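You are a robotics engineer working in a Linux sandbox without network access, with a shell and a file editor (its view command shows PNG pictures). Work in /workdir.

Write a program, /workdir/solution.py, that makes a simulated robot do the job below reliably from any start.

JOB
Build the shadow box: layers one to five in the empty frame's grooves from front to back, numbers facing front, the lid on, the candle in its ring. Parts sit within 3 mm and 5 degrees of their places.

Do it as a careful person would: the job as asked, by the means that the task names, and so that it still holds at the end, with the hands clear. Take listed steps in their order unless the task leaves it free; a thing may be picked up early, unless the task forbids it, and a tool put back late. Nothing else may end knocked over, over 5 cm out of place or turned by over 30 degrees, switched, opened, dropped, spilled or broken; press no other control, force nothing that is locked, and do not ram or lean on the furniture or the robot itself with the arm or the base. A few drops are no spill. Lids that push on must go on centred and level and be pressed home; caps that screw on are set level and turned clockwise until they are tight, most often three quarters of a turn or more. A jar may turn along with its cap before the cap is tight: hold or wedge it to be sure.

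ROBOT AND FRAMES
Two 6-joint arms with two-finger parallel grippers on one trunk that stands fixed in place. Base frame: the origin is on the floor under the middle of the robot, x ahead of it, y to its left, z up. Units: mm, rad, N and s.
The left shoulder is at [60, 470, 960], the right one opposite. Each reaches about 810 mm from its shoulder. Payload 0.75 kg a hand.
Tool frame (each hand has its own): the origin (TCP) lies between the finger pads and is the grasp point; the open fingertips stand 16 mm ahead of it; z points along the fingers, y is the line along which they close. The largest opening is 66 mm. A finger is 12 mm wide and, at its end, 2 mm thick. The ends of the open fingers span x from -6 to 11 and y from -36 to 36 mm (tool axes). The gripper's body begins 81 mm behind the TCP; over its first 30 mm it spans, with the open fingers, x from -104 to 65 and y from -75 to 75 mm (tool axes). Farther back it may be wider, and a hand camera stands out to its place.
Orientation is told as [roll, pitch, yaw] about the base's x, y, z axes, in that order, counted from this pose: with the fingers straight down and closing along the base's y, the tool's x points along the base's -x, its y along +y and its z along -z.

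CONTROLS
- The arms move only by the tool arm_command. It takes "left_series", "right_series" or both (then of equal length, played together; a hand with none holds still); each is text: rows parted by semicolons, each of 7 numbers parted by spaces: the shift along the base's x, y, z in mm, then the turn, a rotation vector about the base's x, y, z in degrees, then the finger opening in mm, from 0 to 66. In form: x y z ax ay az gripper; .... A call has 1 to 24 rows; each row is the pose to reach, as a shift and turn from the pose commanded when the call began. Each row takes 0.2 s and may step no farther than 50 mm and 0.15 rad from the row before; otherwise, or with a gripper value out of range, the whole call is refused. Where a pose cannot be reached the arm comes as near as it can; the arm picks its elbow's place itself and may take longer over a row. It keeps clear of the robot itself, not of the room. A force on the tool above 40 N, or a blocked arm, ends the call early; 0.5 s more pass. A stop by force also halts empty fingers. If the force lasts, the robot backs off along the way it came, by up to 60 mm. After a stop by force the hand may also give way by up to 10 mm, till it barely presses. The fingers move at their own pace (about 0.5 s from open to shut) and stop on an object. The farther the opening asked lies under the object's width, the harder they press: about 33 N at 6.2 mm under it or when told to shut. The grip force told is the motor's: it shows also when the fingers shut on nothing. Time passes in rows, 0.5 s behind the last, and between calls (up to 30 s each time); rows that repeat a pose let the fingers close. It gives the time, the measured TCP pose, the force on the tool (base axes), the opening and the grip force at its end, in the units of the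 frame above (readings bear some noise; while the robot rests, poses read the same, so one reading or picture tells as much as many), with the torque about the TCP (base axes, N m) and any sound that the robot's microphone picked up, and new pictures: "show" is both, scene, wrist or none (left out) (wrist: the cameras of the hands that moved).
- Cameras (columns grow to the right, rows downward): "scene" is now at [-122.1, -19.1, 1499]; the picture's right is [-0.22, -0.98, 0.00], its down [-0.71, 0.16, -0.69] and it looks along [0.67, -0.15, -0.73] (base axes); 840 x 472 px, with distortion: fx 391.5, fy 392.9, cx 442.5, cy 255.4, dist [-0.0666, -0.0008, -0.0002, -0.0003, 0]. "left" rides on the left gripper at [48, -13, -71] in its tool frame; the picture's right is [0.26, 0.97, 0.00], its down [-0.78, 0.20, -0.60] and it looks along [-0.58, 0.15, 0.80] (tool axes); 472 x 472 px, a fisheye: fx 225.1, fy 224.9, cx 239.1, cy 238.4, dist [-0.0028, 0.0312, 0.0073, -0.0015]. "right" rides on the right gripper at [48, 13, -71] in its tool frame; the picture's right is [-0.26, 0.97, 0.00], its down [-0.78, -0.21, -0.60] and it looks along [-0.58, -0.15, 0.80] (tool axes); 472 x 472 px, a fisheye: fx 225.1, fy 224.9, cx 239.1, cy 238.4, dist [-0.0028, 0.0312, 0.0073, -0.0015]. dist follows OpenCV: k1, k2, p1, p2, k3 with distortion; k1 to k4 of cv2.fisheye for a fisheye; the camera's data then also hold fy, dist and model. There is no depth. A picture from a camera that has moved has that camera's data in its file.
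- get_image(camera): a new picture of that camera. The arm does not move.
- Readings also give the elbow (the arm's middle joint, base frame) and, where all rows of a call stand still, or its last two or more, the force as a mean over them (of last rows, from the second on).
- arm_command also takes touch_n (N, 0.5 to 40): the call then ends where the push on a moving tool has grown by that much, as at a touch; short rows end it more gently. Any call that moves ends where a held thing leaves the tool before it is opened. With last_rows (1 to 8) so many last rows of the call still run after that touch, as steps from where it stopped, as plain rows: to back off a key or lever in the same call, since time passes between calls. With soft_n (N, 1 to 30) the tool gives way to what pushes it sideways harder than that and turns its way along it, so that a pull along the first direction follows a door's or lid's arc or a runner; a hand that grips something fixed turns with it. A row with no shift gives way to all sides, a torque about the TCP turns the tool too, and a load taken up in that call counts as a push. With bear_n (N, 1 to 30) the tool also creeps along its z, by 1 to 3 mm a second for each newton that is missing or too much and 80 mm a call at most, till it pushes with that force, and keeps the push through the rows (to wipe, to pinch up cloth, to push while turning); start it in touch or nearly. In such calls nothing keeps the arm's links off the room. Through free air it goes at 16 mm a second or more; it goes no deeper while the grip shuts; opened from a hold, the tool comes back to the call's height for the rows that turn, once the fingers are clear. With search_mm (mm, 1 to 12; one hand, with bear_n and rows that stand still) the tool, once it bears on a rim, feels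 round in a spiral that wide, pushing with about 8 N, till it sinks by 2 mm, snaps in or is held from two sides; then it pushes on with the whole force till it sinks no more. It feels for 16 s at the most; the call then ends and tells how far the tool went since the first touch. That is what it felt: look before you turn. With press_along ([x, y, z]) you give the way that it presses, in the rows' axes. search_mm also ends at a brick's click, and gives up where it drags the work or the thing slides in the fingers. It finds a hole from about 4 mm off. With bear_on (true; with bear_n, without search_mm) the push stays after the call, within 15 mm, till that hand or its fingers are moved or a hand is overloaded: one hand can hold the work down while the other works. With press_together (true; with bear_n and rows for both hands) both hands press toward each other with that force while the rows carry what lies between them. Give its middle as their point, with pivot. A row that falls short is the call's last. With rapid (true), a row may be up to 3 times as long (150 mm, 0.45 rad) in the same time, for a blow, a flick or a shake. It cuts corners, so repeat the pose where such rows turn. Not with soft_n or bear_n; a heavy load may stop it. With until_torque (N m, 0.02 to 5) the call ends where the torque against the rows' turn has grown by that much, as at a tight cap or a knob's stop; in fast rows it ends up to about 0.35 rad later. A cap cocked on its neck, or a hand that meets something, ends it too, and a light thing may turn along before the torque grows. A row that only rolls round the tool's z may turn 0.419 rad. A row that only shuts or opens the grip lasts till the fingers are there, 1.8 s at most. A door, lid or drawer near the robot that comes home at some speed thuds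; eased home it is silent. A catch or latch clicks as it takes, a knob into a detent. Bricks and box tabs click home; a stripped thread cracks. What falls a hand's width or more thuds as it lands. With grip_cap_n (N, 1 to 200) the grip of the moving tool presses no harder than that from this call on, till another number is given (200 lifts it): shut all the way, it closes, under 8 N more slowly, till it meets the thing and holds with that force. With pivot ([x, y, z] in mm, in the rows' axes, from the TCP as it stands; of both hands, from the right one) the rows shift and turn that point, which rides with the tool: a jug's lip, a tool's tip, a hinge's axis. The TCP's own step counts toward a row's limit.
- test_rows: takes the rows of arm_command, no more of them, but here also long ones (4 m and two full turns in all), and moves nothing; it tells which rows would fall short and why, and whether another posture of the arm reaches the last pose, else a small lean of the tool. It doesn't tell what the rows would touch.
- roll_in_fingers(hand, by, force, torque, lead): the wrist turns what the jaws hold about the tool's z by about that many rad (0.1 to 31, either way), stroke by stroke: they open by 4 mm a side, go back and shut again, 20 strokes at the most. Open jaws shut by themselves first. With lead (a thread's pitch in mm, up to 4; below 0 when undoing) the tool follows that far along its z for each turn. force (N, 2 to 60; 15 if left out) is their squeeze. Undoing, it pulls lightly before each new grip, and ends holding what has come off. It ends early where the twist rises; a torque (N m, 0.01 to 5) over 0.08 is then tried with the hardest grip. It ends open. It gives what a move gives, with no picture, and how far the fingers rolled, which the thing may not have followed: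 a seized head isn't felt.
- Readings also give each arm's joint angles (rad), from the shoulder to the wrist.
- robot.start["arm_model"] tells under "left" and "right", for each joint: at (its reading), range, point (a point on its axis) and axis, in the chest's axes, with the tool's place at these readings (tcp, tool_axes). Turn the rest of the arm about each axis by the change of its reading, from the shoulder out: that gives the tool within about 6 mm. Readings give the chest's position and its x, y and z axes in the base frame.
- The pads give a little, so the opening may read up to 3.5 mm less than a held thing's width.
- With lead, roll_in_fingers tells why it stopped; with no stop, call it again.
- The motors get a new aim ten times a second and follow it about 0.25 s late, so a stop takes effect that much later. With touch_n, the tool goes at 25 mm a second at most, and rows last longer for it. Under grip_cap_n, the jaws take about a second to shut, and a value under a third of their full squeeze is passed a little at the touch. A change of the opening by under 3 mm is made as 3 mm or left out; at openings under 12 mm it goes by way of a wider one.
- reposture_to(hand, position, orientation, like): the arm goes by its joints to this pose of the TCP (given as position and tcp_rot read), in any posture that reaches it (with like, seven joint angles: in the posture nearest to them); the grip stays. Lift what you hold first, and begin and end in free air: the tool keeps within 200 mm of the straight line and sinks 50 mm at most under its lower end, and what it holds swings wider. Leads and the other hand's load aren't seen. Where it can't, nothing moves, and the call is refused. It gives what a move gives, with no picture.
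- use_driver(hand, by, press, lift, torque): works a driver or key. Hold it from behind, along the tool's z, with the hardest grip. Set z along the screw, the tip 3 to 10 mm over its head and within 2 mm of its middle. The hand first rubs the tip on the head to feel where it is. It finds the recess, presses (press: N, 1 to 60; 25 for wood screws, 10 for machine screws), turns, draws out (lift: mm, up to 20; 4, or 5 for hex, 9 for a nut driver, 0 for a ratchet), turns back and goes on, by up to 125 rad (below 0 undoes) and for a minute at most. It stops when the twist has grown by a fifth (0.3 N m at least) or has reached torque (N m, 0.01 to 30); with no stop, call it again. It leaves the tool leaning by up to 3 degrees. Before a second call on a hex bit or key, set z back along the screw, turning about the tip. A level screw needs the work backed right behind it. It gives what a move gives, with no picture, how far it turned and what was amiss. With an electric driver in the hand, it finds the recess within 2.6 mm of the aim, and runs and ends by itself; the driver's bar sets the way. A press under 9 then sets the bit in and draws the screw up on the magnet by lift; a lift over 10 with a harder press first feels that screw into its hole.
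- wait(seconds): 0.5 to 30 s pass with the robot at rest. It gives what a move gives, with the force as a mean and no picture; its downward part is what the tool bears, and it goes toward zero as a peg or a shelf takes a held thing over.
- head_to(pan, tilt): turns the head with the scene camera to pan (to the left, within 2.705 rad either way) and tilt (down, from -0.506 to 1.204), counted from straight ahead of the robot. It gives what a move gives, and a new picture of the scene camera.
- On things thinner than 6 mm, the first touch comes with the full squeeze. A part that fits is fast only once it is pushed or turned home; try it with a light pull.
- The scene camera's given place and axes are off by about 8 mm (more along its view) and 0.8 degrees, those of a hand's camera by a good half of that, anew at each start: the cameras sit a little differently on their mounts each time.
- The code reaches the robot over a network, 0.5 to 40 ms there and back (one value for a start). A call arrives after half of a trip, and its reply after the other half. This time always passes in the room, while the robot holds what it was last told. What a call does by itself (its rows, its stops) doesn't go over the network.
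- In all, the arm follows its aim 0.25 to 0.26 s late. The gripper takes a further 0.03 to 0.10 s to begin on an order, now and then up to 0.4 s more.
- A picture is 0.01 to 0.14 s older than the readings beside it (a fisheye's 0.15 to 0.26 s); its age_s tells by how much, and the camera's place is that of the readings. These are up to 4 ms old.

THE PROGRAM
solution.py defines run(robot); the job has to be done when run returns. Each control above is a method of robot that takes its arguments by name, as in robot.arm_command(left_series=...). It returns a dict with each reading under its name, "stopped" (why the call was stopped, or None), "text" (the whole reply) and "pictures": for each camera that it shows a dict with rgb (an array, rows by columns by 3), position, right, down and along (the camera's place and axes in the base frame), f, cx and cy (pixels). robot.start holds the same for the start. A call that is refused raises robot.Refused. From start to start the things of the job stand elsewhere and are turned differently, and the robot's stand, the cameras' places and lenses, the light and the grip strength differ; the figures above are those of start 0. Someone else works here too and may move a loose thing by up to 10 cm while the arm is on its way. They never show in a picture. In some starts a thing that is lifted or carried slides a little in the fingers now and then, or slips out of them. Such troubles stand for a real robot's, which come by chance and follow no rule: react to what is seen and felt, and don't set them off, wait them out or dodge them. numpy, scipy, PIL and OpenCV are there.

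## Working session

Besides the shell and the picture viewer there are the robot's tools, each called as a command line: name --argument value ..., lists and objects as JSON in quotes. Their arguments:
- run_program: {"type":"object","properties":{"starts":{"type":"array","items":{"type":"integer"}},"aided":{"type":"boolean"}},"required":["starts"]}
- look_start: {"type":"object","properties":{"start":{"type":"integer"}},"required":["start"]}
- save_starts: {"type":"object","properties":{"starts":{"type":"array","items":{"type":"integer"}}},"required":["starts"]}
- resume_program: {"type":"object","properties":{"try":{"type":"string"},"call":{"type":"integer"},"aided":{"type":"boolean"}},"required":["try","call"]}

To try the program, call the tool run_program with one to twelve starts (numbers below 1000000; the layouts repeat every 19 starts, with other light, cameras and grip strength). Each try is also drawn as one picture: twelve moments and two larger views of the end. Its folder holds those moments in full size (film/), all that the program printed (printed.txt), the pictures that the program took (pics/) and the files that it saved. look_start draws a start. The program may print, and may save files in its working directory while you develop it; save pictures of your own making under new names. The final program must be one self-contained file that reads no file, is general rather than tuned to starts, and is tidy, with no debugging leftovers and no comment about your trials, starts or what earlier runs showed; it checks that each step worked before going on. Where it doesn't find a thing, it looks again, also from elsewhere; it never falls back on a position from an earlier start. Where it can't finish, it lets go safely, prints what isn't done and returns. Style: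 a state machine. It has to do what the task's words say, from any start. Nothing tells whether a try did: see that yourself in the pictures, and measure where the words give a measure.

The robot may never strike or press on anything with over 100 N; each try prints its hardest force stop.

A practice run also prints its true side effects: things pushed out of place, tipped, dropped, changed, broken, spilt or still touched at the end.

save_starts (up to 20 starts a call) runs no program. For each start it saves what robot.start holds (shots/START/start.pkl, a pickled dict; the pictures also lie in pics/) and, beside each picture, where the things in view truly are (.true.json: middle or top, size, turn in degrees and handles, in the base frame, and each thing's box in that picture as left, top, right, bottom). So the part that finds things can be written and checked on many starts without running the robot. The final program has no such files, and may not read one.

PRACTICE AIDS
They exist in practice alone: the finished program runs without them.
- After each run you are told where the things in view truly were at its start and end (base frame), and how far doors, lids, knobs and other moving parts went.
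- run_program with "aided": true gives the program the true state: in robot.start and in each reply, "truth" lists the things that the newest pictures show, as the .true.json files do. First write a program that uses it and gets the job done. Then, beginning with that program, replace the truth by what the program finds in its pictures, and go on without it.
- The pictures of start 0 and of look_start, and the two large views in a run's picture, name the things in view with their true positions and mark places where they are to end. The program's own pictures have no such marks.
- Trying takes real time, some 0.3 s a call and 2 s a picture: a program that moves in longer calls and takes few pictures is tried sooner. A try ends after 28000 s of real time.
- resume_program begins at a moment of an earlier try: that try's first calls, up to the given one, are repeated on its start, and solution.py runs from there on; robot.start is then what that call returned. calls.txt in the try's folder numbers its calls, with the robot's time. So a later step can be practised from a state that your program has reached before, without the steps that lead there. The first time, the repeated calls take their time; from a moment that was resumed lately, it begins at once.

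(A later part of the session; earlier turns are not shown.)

```bash
cd /workdir && ls && wc -l src/*.py && cat build.sh
```

```text
build.sh
crop.py
dev
grid.py
mont.py
pics
runs
shots
solution.py
src
src_014
start0
tab.py
v
  163 src/10_geometry.py
   94 src/20_shapes.py
  366 src/30_vision.py
  188 src/40_arm.py
  152 src/50_bench.py
  242 src/60_plan.py
  326 src/70_job.py
 1531 total
#!/bin/bash
cd /workdir
if [ "$1" = dev ]; then cat src/*.py dev/hooks.py $2 dev/rec.py > solution.py; else cat src/*.py > solution.py; fi
python -m py_compile solution.py && rm -rf __pycache__
```

```bash
cd /workdir && cat src/10_geometry.py src/20_shapes.py
```

```text
"""Builds the shadow box: five layers into the frame, the lid on, the candle into its ring.

The head camera finds the things.  Every grasp and every fit is then steered by a hand
camera, by laying 3-D models of the parts onto the edges in its picture.
Units are mm and rad; poses are 4 x 4 matrices in the base frame.
"""
from dataclasses import dataclass
from functools import cached_property

import cv2
import numpy as np
from numpy.linalg import inv as inverse
from scipy.optimize import linear_sum_assignment
from scipy.spatial import ConvexHull
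from scipy.spatial.transform import Rotation

DEG = np.pi / 180
UP = np.array([0.0, 0.0, 1.0])
HANDS = ("left", "right")
SIDE = {"left": 1.0, "right": -1.0}


# ---------------------------------------------------------------- geometry

def pose(position=(0, 0, 0), turn=(0, 0, 0)):
    """A pose from a position and a rotation vector or matrix."""
    turn = np.asarray(turn, float)
    result = np.eye(4)
    result[:3, :3] = turn if turn.ndim == 2 else cv2.Rodrigues(turn)[0]
    result[:3, 3] = position
    return result


def apply(m, points):
    return np.asarray(points, float) @ m[:3, :3].T + m[:3, 3]


def turn_of(m):
    return Rotation.from_matrix(m[:3, :3]).as_rotvec()


def yaw_of(m):
    return np.arctan2(m[1, 0], m[0, 0])


def lean_of(m):
    return np.arccos(np.clip(m[2, 2], -1, 1))


def lifted(m, height):
    return pose(height * UP) @ m


def blend(start, end, share):
    turn = pose(turn=share * turn_of(end @ inverse(start))) @ start
    return pose(start[:3, 3] + share * (end[:3, 3] - start[:3, 3]), turn[:3, :3])


def wrap(angle):
    return (angle + np.pi) % (2 * np.pi) - np.pi


def unit(vectors):
    return vectors / (np.linalg.norm(vectors, axis=-1, keepdims=True) + 1e-12)


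class Solid:
    """A convex piece of one colour.  Its edges are looked for in pictures if it is traced."""

    def __init__(self, corners, colour, traced=True):
        hull = ConvexHull(np.asarray(corners, float))
        self.corners, self.colour, self.traced = hull.points, colour, traced
        self.planes = hull.equations[np.unique(hull.equations.round(5) + 0.0, axis=0, return_index=True)[1]]
        self.edges = []
        normals = hull.equations[:, :3]
        for face, neighbours in enumerate(hull.neighbors):
            for opposite, other in enumerate(neighbours):
                if face < other and normals[face] @ normals[other] < 0.9999:
                    ends = hull.points[np.delete(hull.simplices[face], opposite)]
                    self.edges.append([ends[0], ends[1], normals[face], normals[other]])


def box(xs, ys, zs, colour, traced=True):
    return Solid([(x, y, z) for x in xs for y in ys for z in zs], colour, traced)


def column(centre, rings, colour, traced=True):
    """An upright round piece, given as (radius, height) pairs."""
    angles = np.arange(24) * np.pi / 12
    return Solid([(centre[0] + r * np.cos(a), centre[1] + r * np.sin(a), z) for r, z in rings for a in angles],
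                 colour, traced)


class Shape:
    """Some solids that move as one."""

    def __init__(self, solids):
        counts = [len(s.planes) for s in solids]
        self.solids = solids
        self.planes = np.vstack([s.planes for s in solids])
        self.first = np.cumsum([0] + counts[:-1])
        self.owner = np.repeat(np.arange(len(solids)), counts)
        self.colours = np.array([s.colour for s in solids], float)
        self.edges = np.array([e for s in solids if s.traced for e in s.edges]).reshape(-1, 4, 3)
        self.wires = np.vstack([np.linspace(e[0], e[1], 2 + int(np.linalg.norm(e[1] - e[0]) / 5))
                                for s in solids for e in s.edges])
        self.wires = self.wires[np.unique((self.wires / 2).round(), axis=0, return_index=True)[1]]
        corners = np.vstack([s.corners for s in solids])
        self.low, self.high = corners.min(0), corners.max(0)

    def cast(self, origin, rays, shrink=0.0):
        """Distance, colour and normal of what each ray meets first."""
        slope = rays @ self.planes[:, :3].T
        slope[np.abs(slope) < 1e-9] = 1e-9
        along = -(self.planes[:, :3] @ origin + self.planes[:, 3] + shrink) / slope
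        entries = np.where(slope < 0, along, -np.inf)
        enter = np.maximum.reduceat(entries, self.first, axis=1)
        leave = np.minimum.reduceat(np.where(slope > 0, along, np.inf), self.first, axis=1)
        distance = np.where((enter < leave) & (enter > 0), enter, np.inf)
        solid = distance.argmin(1)
        face = np.where(self.owner == solid[:, None], entries, -np.inf).argmax(1)
        return distance.min(1), self.colours[solid], self.planes[face, :3]

    def may_meet(self, origin, rays):
        rays = np.where(np.abs(rays) < 1e-9, 1e-9, rays)
        a, b = (self.low - origin) / rays, (self.high - origin) / rays
        leave = np.maximum(a, b).min(1)
        return (np.minimum(a, b).max(1) <= leave) & (leave > 0)

    def gap(self, points, enough):
        """About how near the nearest point comes to the shape, or enough if none comes nearer than that."""
        points = points[np.all((points > self.low - enough) & (points < self.high + enough), axis=1)]
        heights = points @ self.planes[:, :3].T + self.planes[:, 3]
        return np.maximum.reduceat(heights, self.first, axis=1).min(initial=enough)


class Body:
    def __init__(self, shape, place):
        self.shape, self.pose = shape, place

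    @property
    def middle(self):
        return apply(self.pose, (self.shape.low + self.shape.high) / 2)

    @property
    def radius(self):
        return np.linalg.norm(self.shape.high - self.shape.low) / 2


def clearance(bodies, others, enough=20.0):
    for body in bodies:
        for other in others:
            if np.linalg.norm(body.middle - other.middle) < body.radius + other.radius + enough:
                between = inverse(other.pose) @ body.pose
                enough = min(enough, other.shape.gap(apply(between, body.shape.wires), max(enough, 0.0)),
                             body.shape.gap(apply(inverse(between), other.shape.wires), max(enough, 0.0)))
    return enough


def merged(bodies):
    """One shape of several bodies, in the axes of the first."""
    return Shape([Solid(apply(inverse(bodies[0].pose) @ body.pose, solid.corners), solid.colour, solid.traced)
                  for body in bodies for solid in body.shape.solids])

# ---------------------------------------------------------------- the things

MAT_TOP = 749.0
WOOD, RIB, GROOVE, PAPER = (160, 127, 84), (205, 178, 125), (108, 88, 58), (215, 205, 170)
WALNUT, KNOB, BRASS, WAX = (68, 52, 45), (98, 70, 60), (175, 135, 45), (205, 198, 168)
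FLAME, TEAL, WHITE, BLACK = (205, 150, 60), (60, 112, 111), (215, 215, 215), (2, 2, 2)
LAYER_COLOURS = {1: (42, 85, 58), 2: (125, 36, 44), 3: (42, 135, 132), 4: (98, 76, 138), 5: (31, 49, 100)}
GREY, ANY_LAYER = (55, 55, 58), (60, 60, 90)
SCENERY_HEIGHTS = {1: 30, 2: 40, 3: 45, 4: 60, 5: 85}

# The frame's axes: x to the right as seen from the front, y from its front face to the back, z up from the mat.
FLOOR, RIM = 10.3, 106.0
LID_SEAT = pose([0, 33, 99])
CANDLE_SEAT = pose([0, 92, FLOOR])
SLOT_FLOOR, SLOT_PLACES = 8.0, (-60, -30, 0, 30, 60)


def groove(number):
    return pose([0, 4 + 10 * number, FLOOR])


def tab_place(number):
    return 22.0 * (number - 3)


def both_sides(xs, ys, zs, colour):
    return [box([side * x for x in xs], ys, zs, colour) for side in (1, -1)]


def frame_solids():
    solids = [box((-70, 70), (0, 115), (0, FLOOR), WOOD), box((-54, 54), (63, 65.9), (21, 96), PAPER)]
    solids += both_sides((60, 70), (0, 66), (0, RIM), WOOD) + both_sides((54, 60), (6, 60), (0, 99), GROOVE)
    for ys in ((0, 6), (60, 66)):
        solids += [box((-61, 61), ys, zs, WOOD) for zs in ((0, 21.2), (95.4, RIM))]
        solids += both_sides((53.5, 61), ys, (0, 100), WOOD)
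    for rib in range(6):
        solids += both_sides((54, 60), (max(6, 7.6 + 10 * rib - 2 * (rib == 0)), min(60, 10.4 + 10 * rib)),
                             (RIM - 0.3, RIM), RIB)
    angles = np.arange(17) * np.pi / 8
    for pair in zip(angles, angles[1:]):
        corners = [(r * np.cos(a), r * np.sin(a), z) for r in (16.7, 22) for a in pair for z in (-5, 11)]
        solids.append(Solid(apply(CANDLE_SEAT, corners), BRASS))
    return solids


def lid_solids(y=0.0, z=0.0):
    return [box((-74, 74), (y - 37, y + 37), (z, z + 33.5), WOOD), column((0, y), [(9.5, z + 30), (9.5, z + 53)], KNOB)]


def layer_shape(number):
    """A layer stands on its origin, with x to the right as seen from its numbered side."""
    x, colour = tab_place(number), LAYER_COLOURS[number]
    return Shape([box((-59, 59), (-1, 1), (0, 10), colour), box((-59, 59), (-1, 1), (78, 90), colour),
                  *both_sides((54, 59), (-1, 1), (0, 90), colour),
                  box((-58, 58), (-0.99, 0.99), (5, SCENERY_HEIGHTS[number]), colour, traced=False),
                  box((x - 10, x + 10), (-1, 1), (89, 113), colour), box((x - 8, x + 8), (-1.1, 0), (91, 111), WHITE)])


FRAME = Shape(frame_solids())
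LID = Shape(lid_solids())
SAMPLE = Shape([box((-70, 70), (0, 66), (0, RIM), WOOD), box((-70, 70), (0, 115), (0, FLOOR), WOOD)] + lid_solids(33, 99))
CANDLE = Shape([column((0, 0), [(15, 0), (15, 68.5)], WAX), column((0, 0), [(2, 68), (3.5, 76), (0.5, 88)], FLAME)])
HOLDER = Shape([box((-66, 66), (-75, 75), (0, 21), WALNUT)])
FULL_HOLDER = Shape(HOLDER.solids + [box((-59, 59), (y - 3, y + 3), (20, 98), ANY_LAYER) for y in SLOT_PLACES])
LAYERS = {number: layer_shape(number) for number in LAYER_COLOURS}
MAT = Shape([box((-390, 390), (-117.5, 117.5), (-9, 0), TEAL)])
PLATFORM = Shape([box((-400, 180), (-620, 620), (800, 833), GREY, traced=False)])


def finger_shape(side, whole):
    """One finger, with y counted from its pad.  Only the edges of its tip are looked for."""
    tip = [(x, y, 16) for x in (-2.05, 7.86) for y in (0.07, 1.5)]
    tip += [(14.9, 2.2, -8), (-10.2, 2.2, -8), (12.7, 11.9, -8), (-10.2, 11.9, -8)]
    pieces = [tip]
    if whole:
        pieces = [[(x, y, 17) for x in (-3, 9) for y in (0, 2)]
                  + [(x, y, -16) for x in (-14, 18.5) for y in (2.5, 17)],
                  [(x, y, z) for x, z in ((18, -15), (25, -22), (28, -32), (24, -75), (-28, -75), (-26, -40), (-14, -15))
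                   for y in (2.5, 18 if z > -20 else 30)]]
    shape = Shape([Solid([(x, side * y, z) for x, y, z in piece], BLACK, not whole) for piece in pieces])
    shape.edges = shape.edges[shape.edges[:, :2, 2].max(1, initial=0) > 0]
    return shape


FINGERS = {side: finger_shape(side, True) for side in (1, -1)}
FINGER_TIPS = {side: finger_shape(side, False) for side in (1, -1)}
HAND = Shape([box((-104, 66), (-75, 75), (-135, -81), BLACK, False), box((28, 70), (-35, 35), (-81, -64), BLACK, False),
              box((-45, 45), (-50, 50), (-245, -135), BLACK, False)])
FOREARM_SHAPE = Shape([box((-40, 300), (-45, 45), (-45, 45), BLACK, False)])


def gripper(tool, width):
    return [Body(HAND, tool)] + [Body(FINGERS[side], tool @ pose([0, side * width / 2, 0])) for side in (1, -1)]
```

```bash
cd /workdir && cat src/30_vision.py
```

```text
# ---------------------------------------------------------------- seeing

def hue_of(colours):
    return unit(colours + 12).astype(np.float32)


class View:
    """One picture, its lens, and where its camera is believed to be."""

    def __init__(self, picture):
        self.rgb = np.asarray(picture["rgb"], np.float32)
        self.focal = np.array([picture["f"], picture.get("fy", picture["f"])], float)
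        self.centre = np.array([picture["cx"], picture["cy"]], float)
        self.dist = np.asarray(picture.get("dist", np.zeros(5)), float)
        self.fisheye = picture.get("model") == "fisheye"
        axes = np.array([picture["right"], picture["down"], picture["along"]], float).T
        self.pose = pose(picture["position"], Rotation.from_matrix(axes).as_matrix())
        self._slopes, self._likeness = {}, {}

    def _bend(self, t):
        k, t2 = self.dist, t * t
        if self.fisheye:
            return t * (1 + t2 * (k[0] + t2 * (k[1] + t2 * (k[2] + t2 * k[3]))))
        return t * (1 + t2 * (k[0] + t2 * (k[1] + t2 * k[4])))

    def project(self, points):
        local = apply(inverse(self.pose), points)
        radius = np.hypot(local[..., 0], local[..., 1]) + 1e-9
        angle = np.minimum(np.arctan2(radius, local[..., 2]), 1.5 if self.fisheye else 1.05)
        scale = self._bend(angle if self.fisheye else np.tan(angle)) / radius
        return local[..., :2] * scale[..., None] * self.focal + self.centre

    def rays(self, pixels):
        flat = (np.asarray(pixels, float) - self.centre) / self.focal
        radius = np.linalg.norm(flat, axis=-1) + 1e-12
        t = radius.copy()
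        for _ in range(10):
            t += radius - self._bend(t)
        angle = t if self.fisheye else np.arctan(t)
        local = np.concatenate([flat * (np.sin(angle) / radius)[..., None], np.cos(angle)[..., None]], -1)
        return local @ self.pose[:3, :3].T

    def inside(self, pixels, margin=4):
        size = np.array(self.rgb.shape[1::-1])
        within = np.all((pixels >= margin) & (pixels <= size - 1 - margin), axis=-1)
        if self.fisheye:
            within &= np.linalg.norm(pixels - self.centre, axis=-1) < 1.16 * self.focal[0] - margin
        return within

    def sample(self, pixels):
        pixels = np.asarray(pixels, np.float32)
        return cv2.remap(self.rgb, pixels[..., 0], pixels[..., 1], cv2.INTER_CUBIC, borderMode=cv2.BORDER_REPLICATE)

    def nearest(self, image, pixels):
        at = np.clip(np.rint(pixels).astype(int), 0, np.array(self.rgb.shape[1::-1]) - 1)
        return image[at[..., 1], at[..., 0]]

    def slopes(self, blur):
        if blur not in self._slopes:
            soft = cv2.GaussianBlur(self.rgb, (0, 0), blur)
            self._slopes[blur] = np.concatenate([cv2.Sobel(soft, -1, 1, 0), cv2.Sobel(soft, -1, 0, 1)], 2) * blur / 8
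        return self._slopes[blur]

    @cached_property
    def balanced(self):
        """The picture with the white of the bench set to a fixed grey."""
        pale = self.rgb.min(2)
        bright = pale >= 0.8 * np.percentile(pale, 97)
        return cv2.GaussianBlur(self.rgb, (0, 0), 0.7) * 210 / np.median(self.rgb[bright], axis=0)

    @cached_property
    def hues(self):
        return hue_of(self.balanced)

    def _nearness(self, colour):
        paint = np.array(colour, np.float32)
        light = np.clip(self.balanced @ paint / (paint @ paint), 0.5, 1.25)
        miss = np.linalg.norm(self.balanced - light[..., None] * paint, axis=2)
        return np.exp(-0.5 * (miss / (0.06 * np.linalg.norm(self.balanced, axis=2) + 5)) ** 2)

    def likeness(self, colour):
        """How well each pixel passes for a colour, in light or shade, rather than for the background (0 to 1)."""
        if colour not in self._likeness:
            backgrounds = (WHITE, TEAL, GREY)
            if colour == ANY_LAYER:
                own = np.max([self.likeness(one) for one in (WALNUT, *LAYER_COLOURS.values())], axis=0)
            else:
                own = self._nearness(colour)
            if colour not in backgrounds + (ANY_LAYER,):
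                own *= np.minimum(1, own / (np.max([self.likeness(one) for one in backgrounds], axis=0) + 1e-3))
            self._likeness[colour] = own
        return self._likeness[colour]

    def colour_share(self, colour, points):
        """The mean likeness at points in space; the last axis but one runs over the points."""
        return self.nearest(self.likeness(colour), self.project(points)).mean(-1)


def cast(scene, origin, rays, shrink=0.0):
    """Distance, shaded colour and index of the body that each ray meets first."""
    distance, colour, index = np.full(len(rays), np.inf), np.zeros((len(rays), 3)), np.full(len(rays), -1)
    for number, body in enumerate(scene):
        axes = body.pose[:3, :3]
        start, local = (origin - body.pose[:3, 3]) @ axes, rays @ axes
        some = np.flatnonzero(body.shape.may_meet(start, local))
        if len(some):
            far, paint, normal = body.shape.cast(start, local[some], shrink)
            nearer = far < distance[some]
            shade = 0.62 + 0.38 * np.clip(normal[nearer] @ axes[2], -0.5, 1)
            some = some[nearer]
            distance[some], colour[some], index[some] = far[nearer], paint[nearer] * shade[:, None], number
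    return distance, colour, index


class Outline:
    """Points on the visible edges of some bodies, each with the colour step expected across it."""

    def __init__(self, view, scene, bodies, spacing=2.5):
        eye = view.pose[:3, 3]
        edges = np.concatenate([np.concatenate([apply(b.pose, b.shape.edges[:, :2]),
                                                b.shape.edges[:, 2:] @ b.pose[:3, :3].T], 1) for b in bodies])
        facing = np.einsum("nij,nj->ni", edges[:, 2:], eye - edges[:, 0]) > 0
        smooth = np.einsum("ni,ni->n", edges[:, 2], edges[:, 3]) > 0.9
        numbers = np.flatnonzero(np.where(smooth, facing[:, 0] != facing[:, 1], facing.any(1)))
        sights = unit(edges[numbers, :2] - eye)
        counts = np.maximum(1, np.linalg.norm(sights[:, 1] - sights[:, 0], axis=1) * view.focal[0] // spacing)
        numbers = np.repeat(numbers, counts.astype(int))
        share = np.concatenate([np.zeros(0)] + [(np.arange(n) + 0.5) / n for n in counts])
        run = edges[numbers, 1] - edges[numbers, 0]
        points = edges[numbers, 0] + share[:, None] * run
        pixels = view.project(points)
        tangent = unit(view.project(points + 0.1 * unit(run)) - pixels)
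        normals = np.stack([-tangent[:, 1], tangent[:, 0]], 1)
        depth = np.linalg.norm(points - eye, axis=1)
        keep = np.flatnonzero(view.inside(pixels))
        keep = keep[cast(scene, eye, unit(points[keep] - eye), 0.02)[0] > depth[keep] - 0.2]
        colours, distances = map(np.array, zip(*[
            self._expected(view, scene, pixels[keep] + offset * normals[keep], depth[keep])
            for offset in (-1.8, -0.3, 0.3, 1.8)]))
        ahead = np.abs(distances[2] - depth[keep]) < np.abs(distances[1] - depth[keep])
        for unknown, known in ((0, 2), (1, 2), (2, 1), (3, 1)):
            blank = np.isnan(colours[unknown, :, 0])
            colours[unknown, blank] = np.maximum(colours[known, blank].mean(1, keepdims=True), 70)
        ratios = np.diff(np.log(colours + 10), axis=0)
        steps = np.linalg.norm(ratios, axis=2)
        clean = (steps[1] > 0.2) & (steps[0] < 0.15) & (steps[2] < 0.15)
        keep = keep[clean]
        self.view, self.bodies = view, bodies
        self.points, self.pixels, self.normals = points[keep], pixels[keep], normals[keep]
        self.step = unit(colours[2, clean] - colours[1, clean])
        self.slack = np.hypot(1, 0.5 * view.focal[0] / depth[keep])  # near by, the model's own errors show
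        tint, brightness = ratios[1, clean].std(1), np.abs(ratios[1, clean].mean(1))
        self.sureness = np.clip(np.maximum(tint / 0.12, (brightness - 0.5) / 0.4), 0.25, 1)  # mere shading may not show
        self.inward = np.where(ahead[clean, None], 2.0, -2.0) * self.normals
        self.hues = hue_of(np.where(ahead[:, None], colours[2], colours[1])[clean])

    @staticmethod
    def _expected(view, scene, pixels, depth):
        distance, colour, index = cast(scene, view.pose[:3, 3], view.rays(pixels))
        colour *= 1 - 0.2 * np.clip((distance - depth) / 40, 0, 1)[:, None]
        colour[index < 0] = np.nan
        return colour, distance

    def belongs(self, pixels, some=slice(None)):
        """Whether the colour just inside each of the pixels is the body's own (0 to 1)."""
        seen = self.view.nearest(self.view.hues, pixels + self.inward[some])
        return np.minimum(1, 1.4 * np.exp((np.einsum("knc,nc->kn", seen, self.hues[some]) - 1) / 0.12 ** 2))

    def measure(self, reach):
        """How far across each point the matching edge lies in the picture, and how clear it is (0 to 1)."""
        offsets = np.arange(-reach - 1.5, reach + 1.51, 0.5)
        line = self.pixels[:, None] + offsets[:, None] * self.normals[:, None]
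        tangent = np.stack([self.normals[:, 1], -self.normals[:, 0]], 1)[:, None]
        profile = sum(self.view.sample(line + k * tangent) for k in (-1, 0, 1)) / 3
        rise = profile[:, 4:] + profile[:, 3:-1] - profile[:, 1:-3] - profile[:, :-4]
        match = np.einsum("nkc,nc->nk", rise, self.step)
        offsets = offsets[3:-3]
        before, here, after = match[:, :-2], match[:, 1:-1], match[:, 2:]
        likeness = np.clip(here / (np.linalg.norm(rise[:, 1:-1], axis=2) + 1e-6), 0, 1)
        own = self.belongs(line[:, 3:-3].transpose(1, 0, 2)).T
        merit = np.sqrt(np.maximum(here, 0)) * likeness * own * np.exp(-0.5 * (offsets / reach) ** 2)
        merit *= (here >= before) & (here > after)
        best = (np.arange(len(merit)), merit.argmax(1))
        shift = np.clip((before[best] - after[best]) / np.minimum(before[best] - 2 * here[best] + after[best], -1e-6),
                        -1, 1)
        return offsets[best[1]] + shift / 4, (merit[best] > 0) * own[best] * np.clip((here[best] - 8) / 25, 0, 1)


class Freedom:
    """A small unknown motion that some bodies and cameras share, in the axes of a reference pose.

    spread holds its likely size: three turns, then three shifts.  Steps are counted in spreads.
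    """

    def __init__(self, movers, reference, spread):
        self.movers, self.reference, self.spread = movers, reference.copy(), np.asarray(spread, float)
        self.taken = np.zeros(6)

    def move(self, step):
        twist = step * self.spread
        motion = self.reference @ pose(twist[3:], twist[:3]) @ inverse(self.reference)
        for mover in self.movers:
            mover.pose = motion @ mover.pose
        self.reference, self.taken = motion @ self.reference, self.taken + step

    def sense(self, outline):
        """1 if it moves what is outlined, -1 if it moves the camera, 0 if both or neither."""
        return (outline.bodies[0] in self.movers) - (outline.view in self.movers)

    def pixels(self, outline, steps, some=slice(None)):
        """Where an outline's points would be seen after each of the steps."""
        twists = steps * self.spread * abs(self.sense(outline))
        turns, shifts = Rotation.from_rotvec(twists[:, :3]).as_matrix(), twists[:, None, 3:]
        local = apply(inverse(self.reference), outline.points[some])
        moved = (local - shifts) @ turns if self.sense(outline) < 0 else local @ turns.transpose(0, 2, 1) + shifts
        return outline.view.project(apply(self.reference, moved))


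class Fit:
    """Lays bodies onto pictures by way of some freedoms.  A sight is a view and bodies in it that move as one."""

    def __init__(self, scene, sights, freedoms):
        self.scene, self.sights, self.freedoms = scene, sights, freedoms
        self.start = self.end = [(mover, mover.pose) for freedom in freedoms for mover in freedom.movers]
        self.counts, self.qualities = np.zeros((2, len(sights)))

    @property
    def quality(self):
        return self.quality_of(range(len(self.sights)))

    def quality_of(self, sights):
        """The share of the outline points of some sights that lie on an edge in the picture."""
        return self.qualities[sights] @ self.counts[sights] / max(self.counts[sights].sum(), 1)

    def _outlines(self):
        outlines = {number: Outline(view, self.scene, bodies) for number, (view, bodies) in enumerate(self.sights)}
        return {number: outline for number, outline in outlines.items() if len(outline.points) >= 8}

    def _match(self, outline, steps, blur):
        some = np.linspace(0, len(outline.points) - 1, int(min(len(outline.points), 6 * len(outline.points) ** 0.5)))
        some, view = some.astype(int), outline.view
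        weights = (outline.normals[some, :, None] * outline.step[some, None]).reshape(-1, 6).astype(np.float32)
        pixels = self.freedoms[0].pixels(outline, steps, some)
        match = np.einsum("knc,nc->kn", view.nearest(view.slopes(blur), pixels), weights)
        return np.clip(match / 14, -0.3, 1) * (0.3 + 0.7 * outline.belongs(pixels, some))

    def search(self, tries=500):
        """A wide random search over the first freedom, for when the bodies may be many pixels off."""
        random, freedom = np.random.default_rng(0), self.freedoms[0]
        for blur, width in ((3.0, 1.0), (1.8, 0.35), (1.2, 0.15)):
            outlines = [outline for outline in self._outlines().values() if freedom.sense(outline)]
            best = np.zeros((1, 6))
            for narrowing in (1.0, 0.5, 0.3, 0.15) if outlines else ():
                steps = np.vstack([best, random.choice(best, tries) + random.normal(size=(tries, 6)) * width * narrowing])
                score = np.hstack([self._match(outline, steps, blur) for outline in outlines]).mean(1)
                best = steps[np.argsort(0.003 * ((freedom.taken + steps) ** 2).sum(1) - score)[:12]]
            freedom.move(best[0])
        return self

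    def _slope(self, outline):
        probes = np.eye(6) * 1e-3
        return np.hstack([np.einsum("knc,nc->nk", freedom.pixels(outline, probes) - outline.pixels, outline.normals)
                          for freedom in self.freedoms]) * 1e3

    def refine(self, reaches=(3, 2, 1.5)):
        """Robust least squares, over all freedoms, on the edges within so many pixels of the outlines."""
        for reach in reaches:
            outlines = self._outlines()
            self.counts, self.qualities = np.zeros((2, len(self.sights)))
            if not outlines:
                break
            offset, weight, slack, sureness = np.hstack([(*outline.measure(reach), outline.slack, outline.sureness)
                                                         for outline in outlines.values()])
            slope = np.vstack([self._slope(outline) for outline in outlines.values()]) / slack[:, None]
            offset /= slack
            taken, miss = np.concatenate([freedom.taken for freedom in self.freedoms]), offset
            for scale in reach * np.array([0.8, 0.5, 0.3, 0.25, 0.25]):
                trust = weight / (1 + (miss / scale) ** 2) ** 1.5 / 0.6 ** 2
                step = np.linalg.solve(slope.T @ (slope * trust[:, None]) + np.eye(len(taken)),
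                                       slope.T @ (trust * offset) - taken)
                miss = offset - slope @ step
            for freedom, own in zip(self.freedoms, step.reshape(-1, 6)):
                freedom.move(own)
            owner = np.concatenate([np.full(len(outline.points), number) for number, outline in outlines.items()])
            self.counts = np.bincount(owner, sureness, len(self.sights))
            hits = np.bincount(owner, (np.abs(miss) < 0.75) * np.minimum(2 * weight, 1) * sureness, len(self.sights))
            self.qualities = hits / np.maximum(self.counts, 1)
        return self

    def undo(self):
        self.end = [(mover, mover.pose) for mover, _ in self.start]
        for mover, start in self.start:
            mover.pose = start
        return self

    def redo(self):
        for mover, end in self.end:
            mover.pose = end
        return self


def best_of(attempt, ways):
    """Tries a fit in several ways and keeps the best; a later way has to be clearly better than an earlier one."""
    fits = [attempt(way).undo() for way in ways]
    return fits[np.argmax([fit.quality - 0.02 * rank for rank, fit in enumerate(fits)])].redo()


class Stencil:
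    """Points on a shape and just beside it, as seen from one side, with the colours that belong there."""

    def __init__(self, view, shape, place):
        eye = apply(inverse(place), view.pose[:3, 3])
        rays = unit(np.random.default_rng(0).uniform(shape.low - 12, shape.high + 12, (1200, 3)) - eye)
        distance, colours, _ = shape.cast(eye, rays)
        around = shape.cast(eye, rays, -10.0)[0]
        around[np.isfinite(shape.cast(eye, rays, -2.5)[0])] = np.inf
        palette, counts = np.unique(colours[np.isfinite(distance)], axis=0, return_counts=True)
        patches = [(np.where((colours == colour).all(1), distance, np.inf), colour, weight)
                   for colour, weight in zip(palette, np.sqrt(counts) / np.sqrt(counts).sum())]
        self.view, self.groups = view, []
        for depth, colour, weight in patches + [(around, palette[counts.argmax()], -0.7)]:
            some = np.flatnonzero(np.isfinite(depth))[:int(6 + 70 * abs(weight))]
            if len(some):
                self.groups.append((eye + rays[some] * depth[some, None], tuple(colour), weight))

    def score(self, places):
        axes, shifts = places[:, :3, :3].transpose(0, 2, 1), places[:, None, :3, 3]
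        return sum(weight * self.view.colour_share(colour, points @ axes + shifts)
                   for points, colour, weight in self.groups)


def likely_places(view, shape, region, rest=np.eye(4)):
    """Places at the mat's height that suit a shape by colour, with their scores, the best first.

    region is a middle and half the sides of a rectangle; rest tells how the shape stands or lies.
    """
    random, eye, found = np.random.default_rng(0), view.pose[:3, 3], []
    middle, sides = np.asarray(region, float)

    def places(spots):
        result = np.tile(np.eye(4), (len(spots), 1, 1))
        result[:, :3, :3] = Rotation.from_rotvec(spots[:, 2:] * UP).as_matrix()
        result[:, :2, 3], result[:, 2, 3] = spots[:, :2], MAT_TOP
        return result @ rest

    for aspect in np.arange(24) * np.pi / 12:
        stencil = Stencil(view, shape, places(np.array([[eye[0] + np.hypot(*(middle - eye[:2])), eye[1], aspect]]))[0])
        points, colour, _ = max(stencil.groups, key=lambda group: group[2])
        pixels = np.argwhere(view.likeness(colour) > 0.5)[:, ::-1]
        if not len(pixels):
            continue
        rays, points = view.rays(random.choice(pixels, 6000)), apply(rest, random.choice(points, 6000))
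        yaws = aspect + np.arctan2(rays[:, 1], rays[:, 0])
        spots = eye + rays * (MAT_TOP + points[:, 2:] - eye[2]) / np.minimum(rays[:, 2:], -0.01)
        spots -= Rotation.from_rotvec(yaws[:, None] * UP).apply(points)
        spots[:, 2] = yaws
        spots = spots[np.all(np.abs(spots[:, :2] - middle) < sides, axis=1)][:500]
        if not len(spots):
            continue
        for width in (12, 6, 3, 1.5):
            spots = spots[np.argsort(-stencil.score(places(spots)))[:10]]
            spots = np.vstack([spots, random.choice(spots, 120) + random.normal(size=(120, 3)) * width * [1, 1, 0.008]])
        scores = stencil.score(places(spots))
        found.append((scores.max(), places(spots)[scores.argmax()]))
    return sorted(found, key=lambda entry: -entry[0])
```

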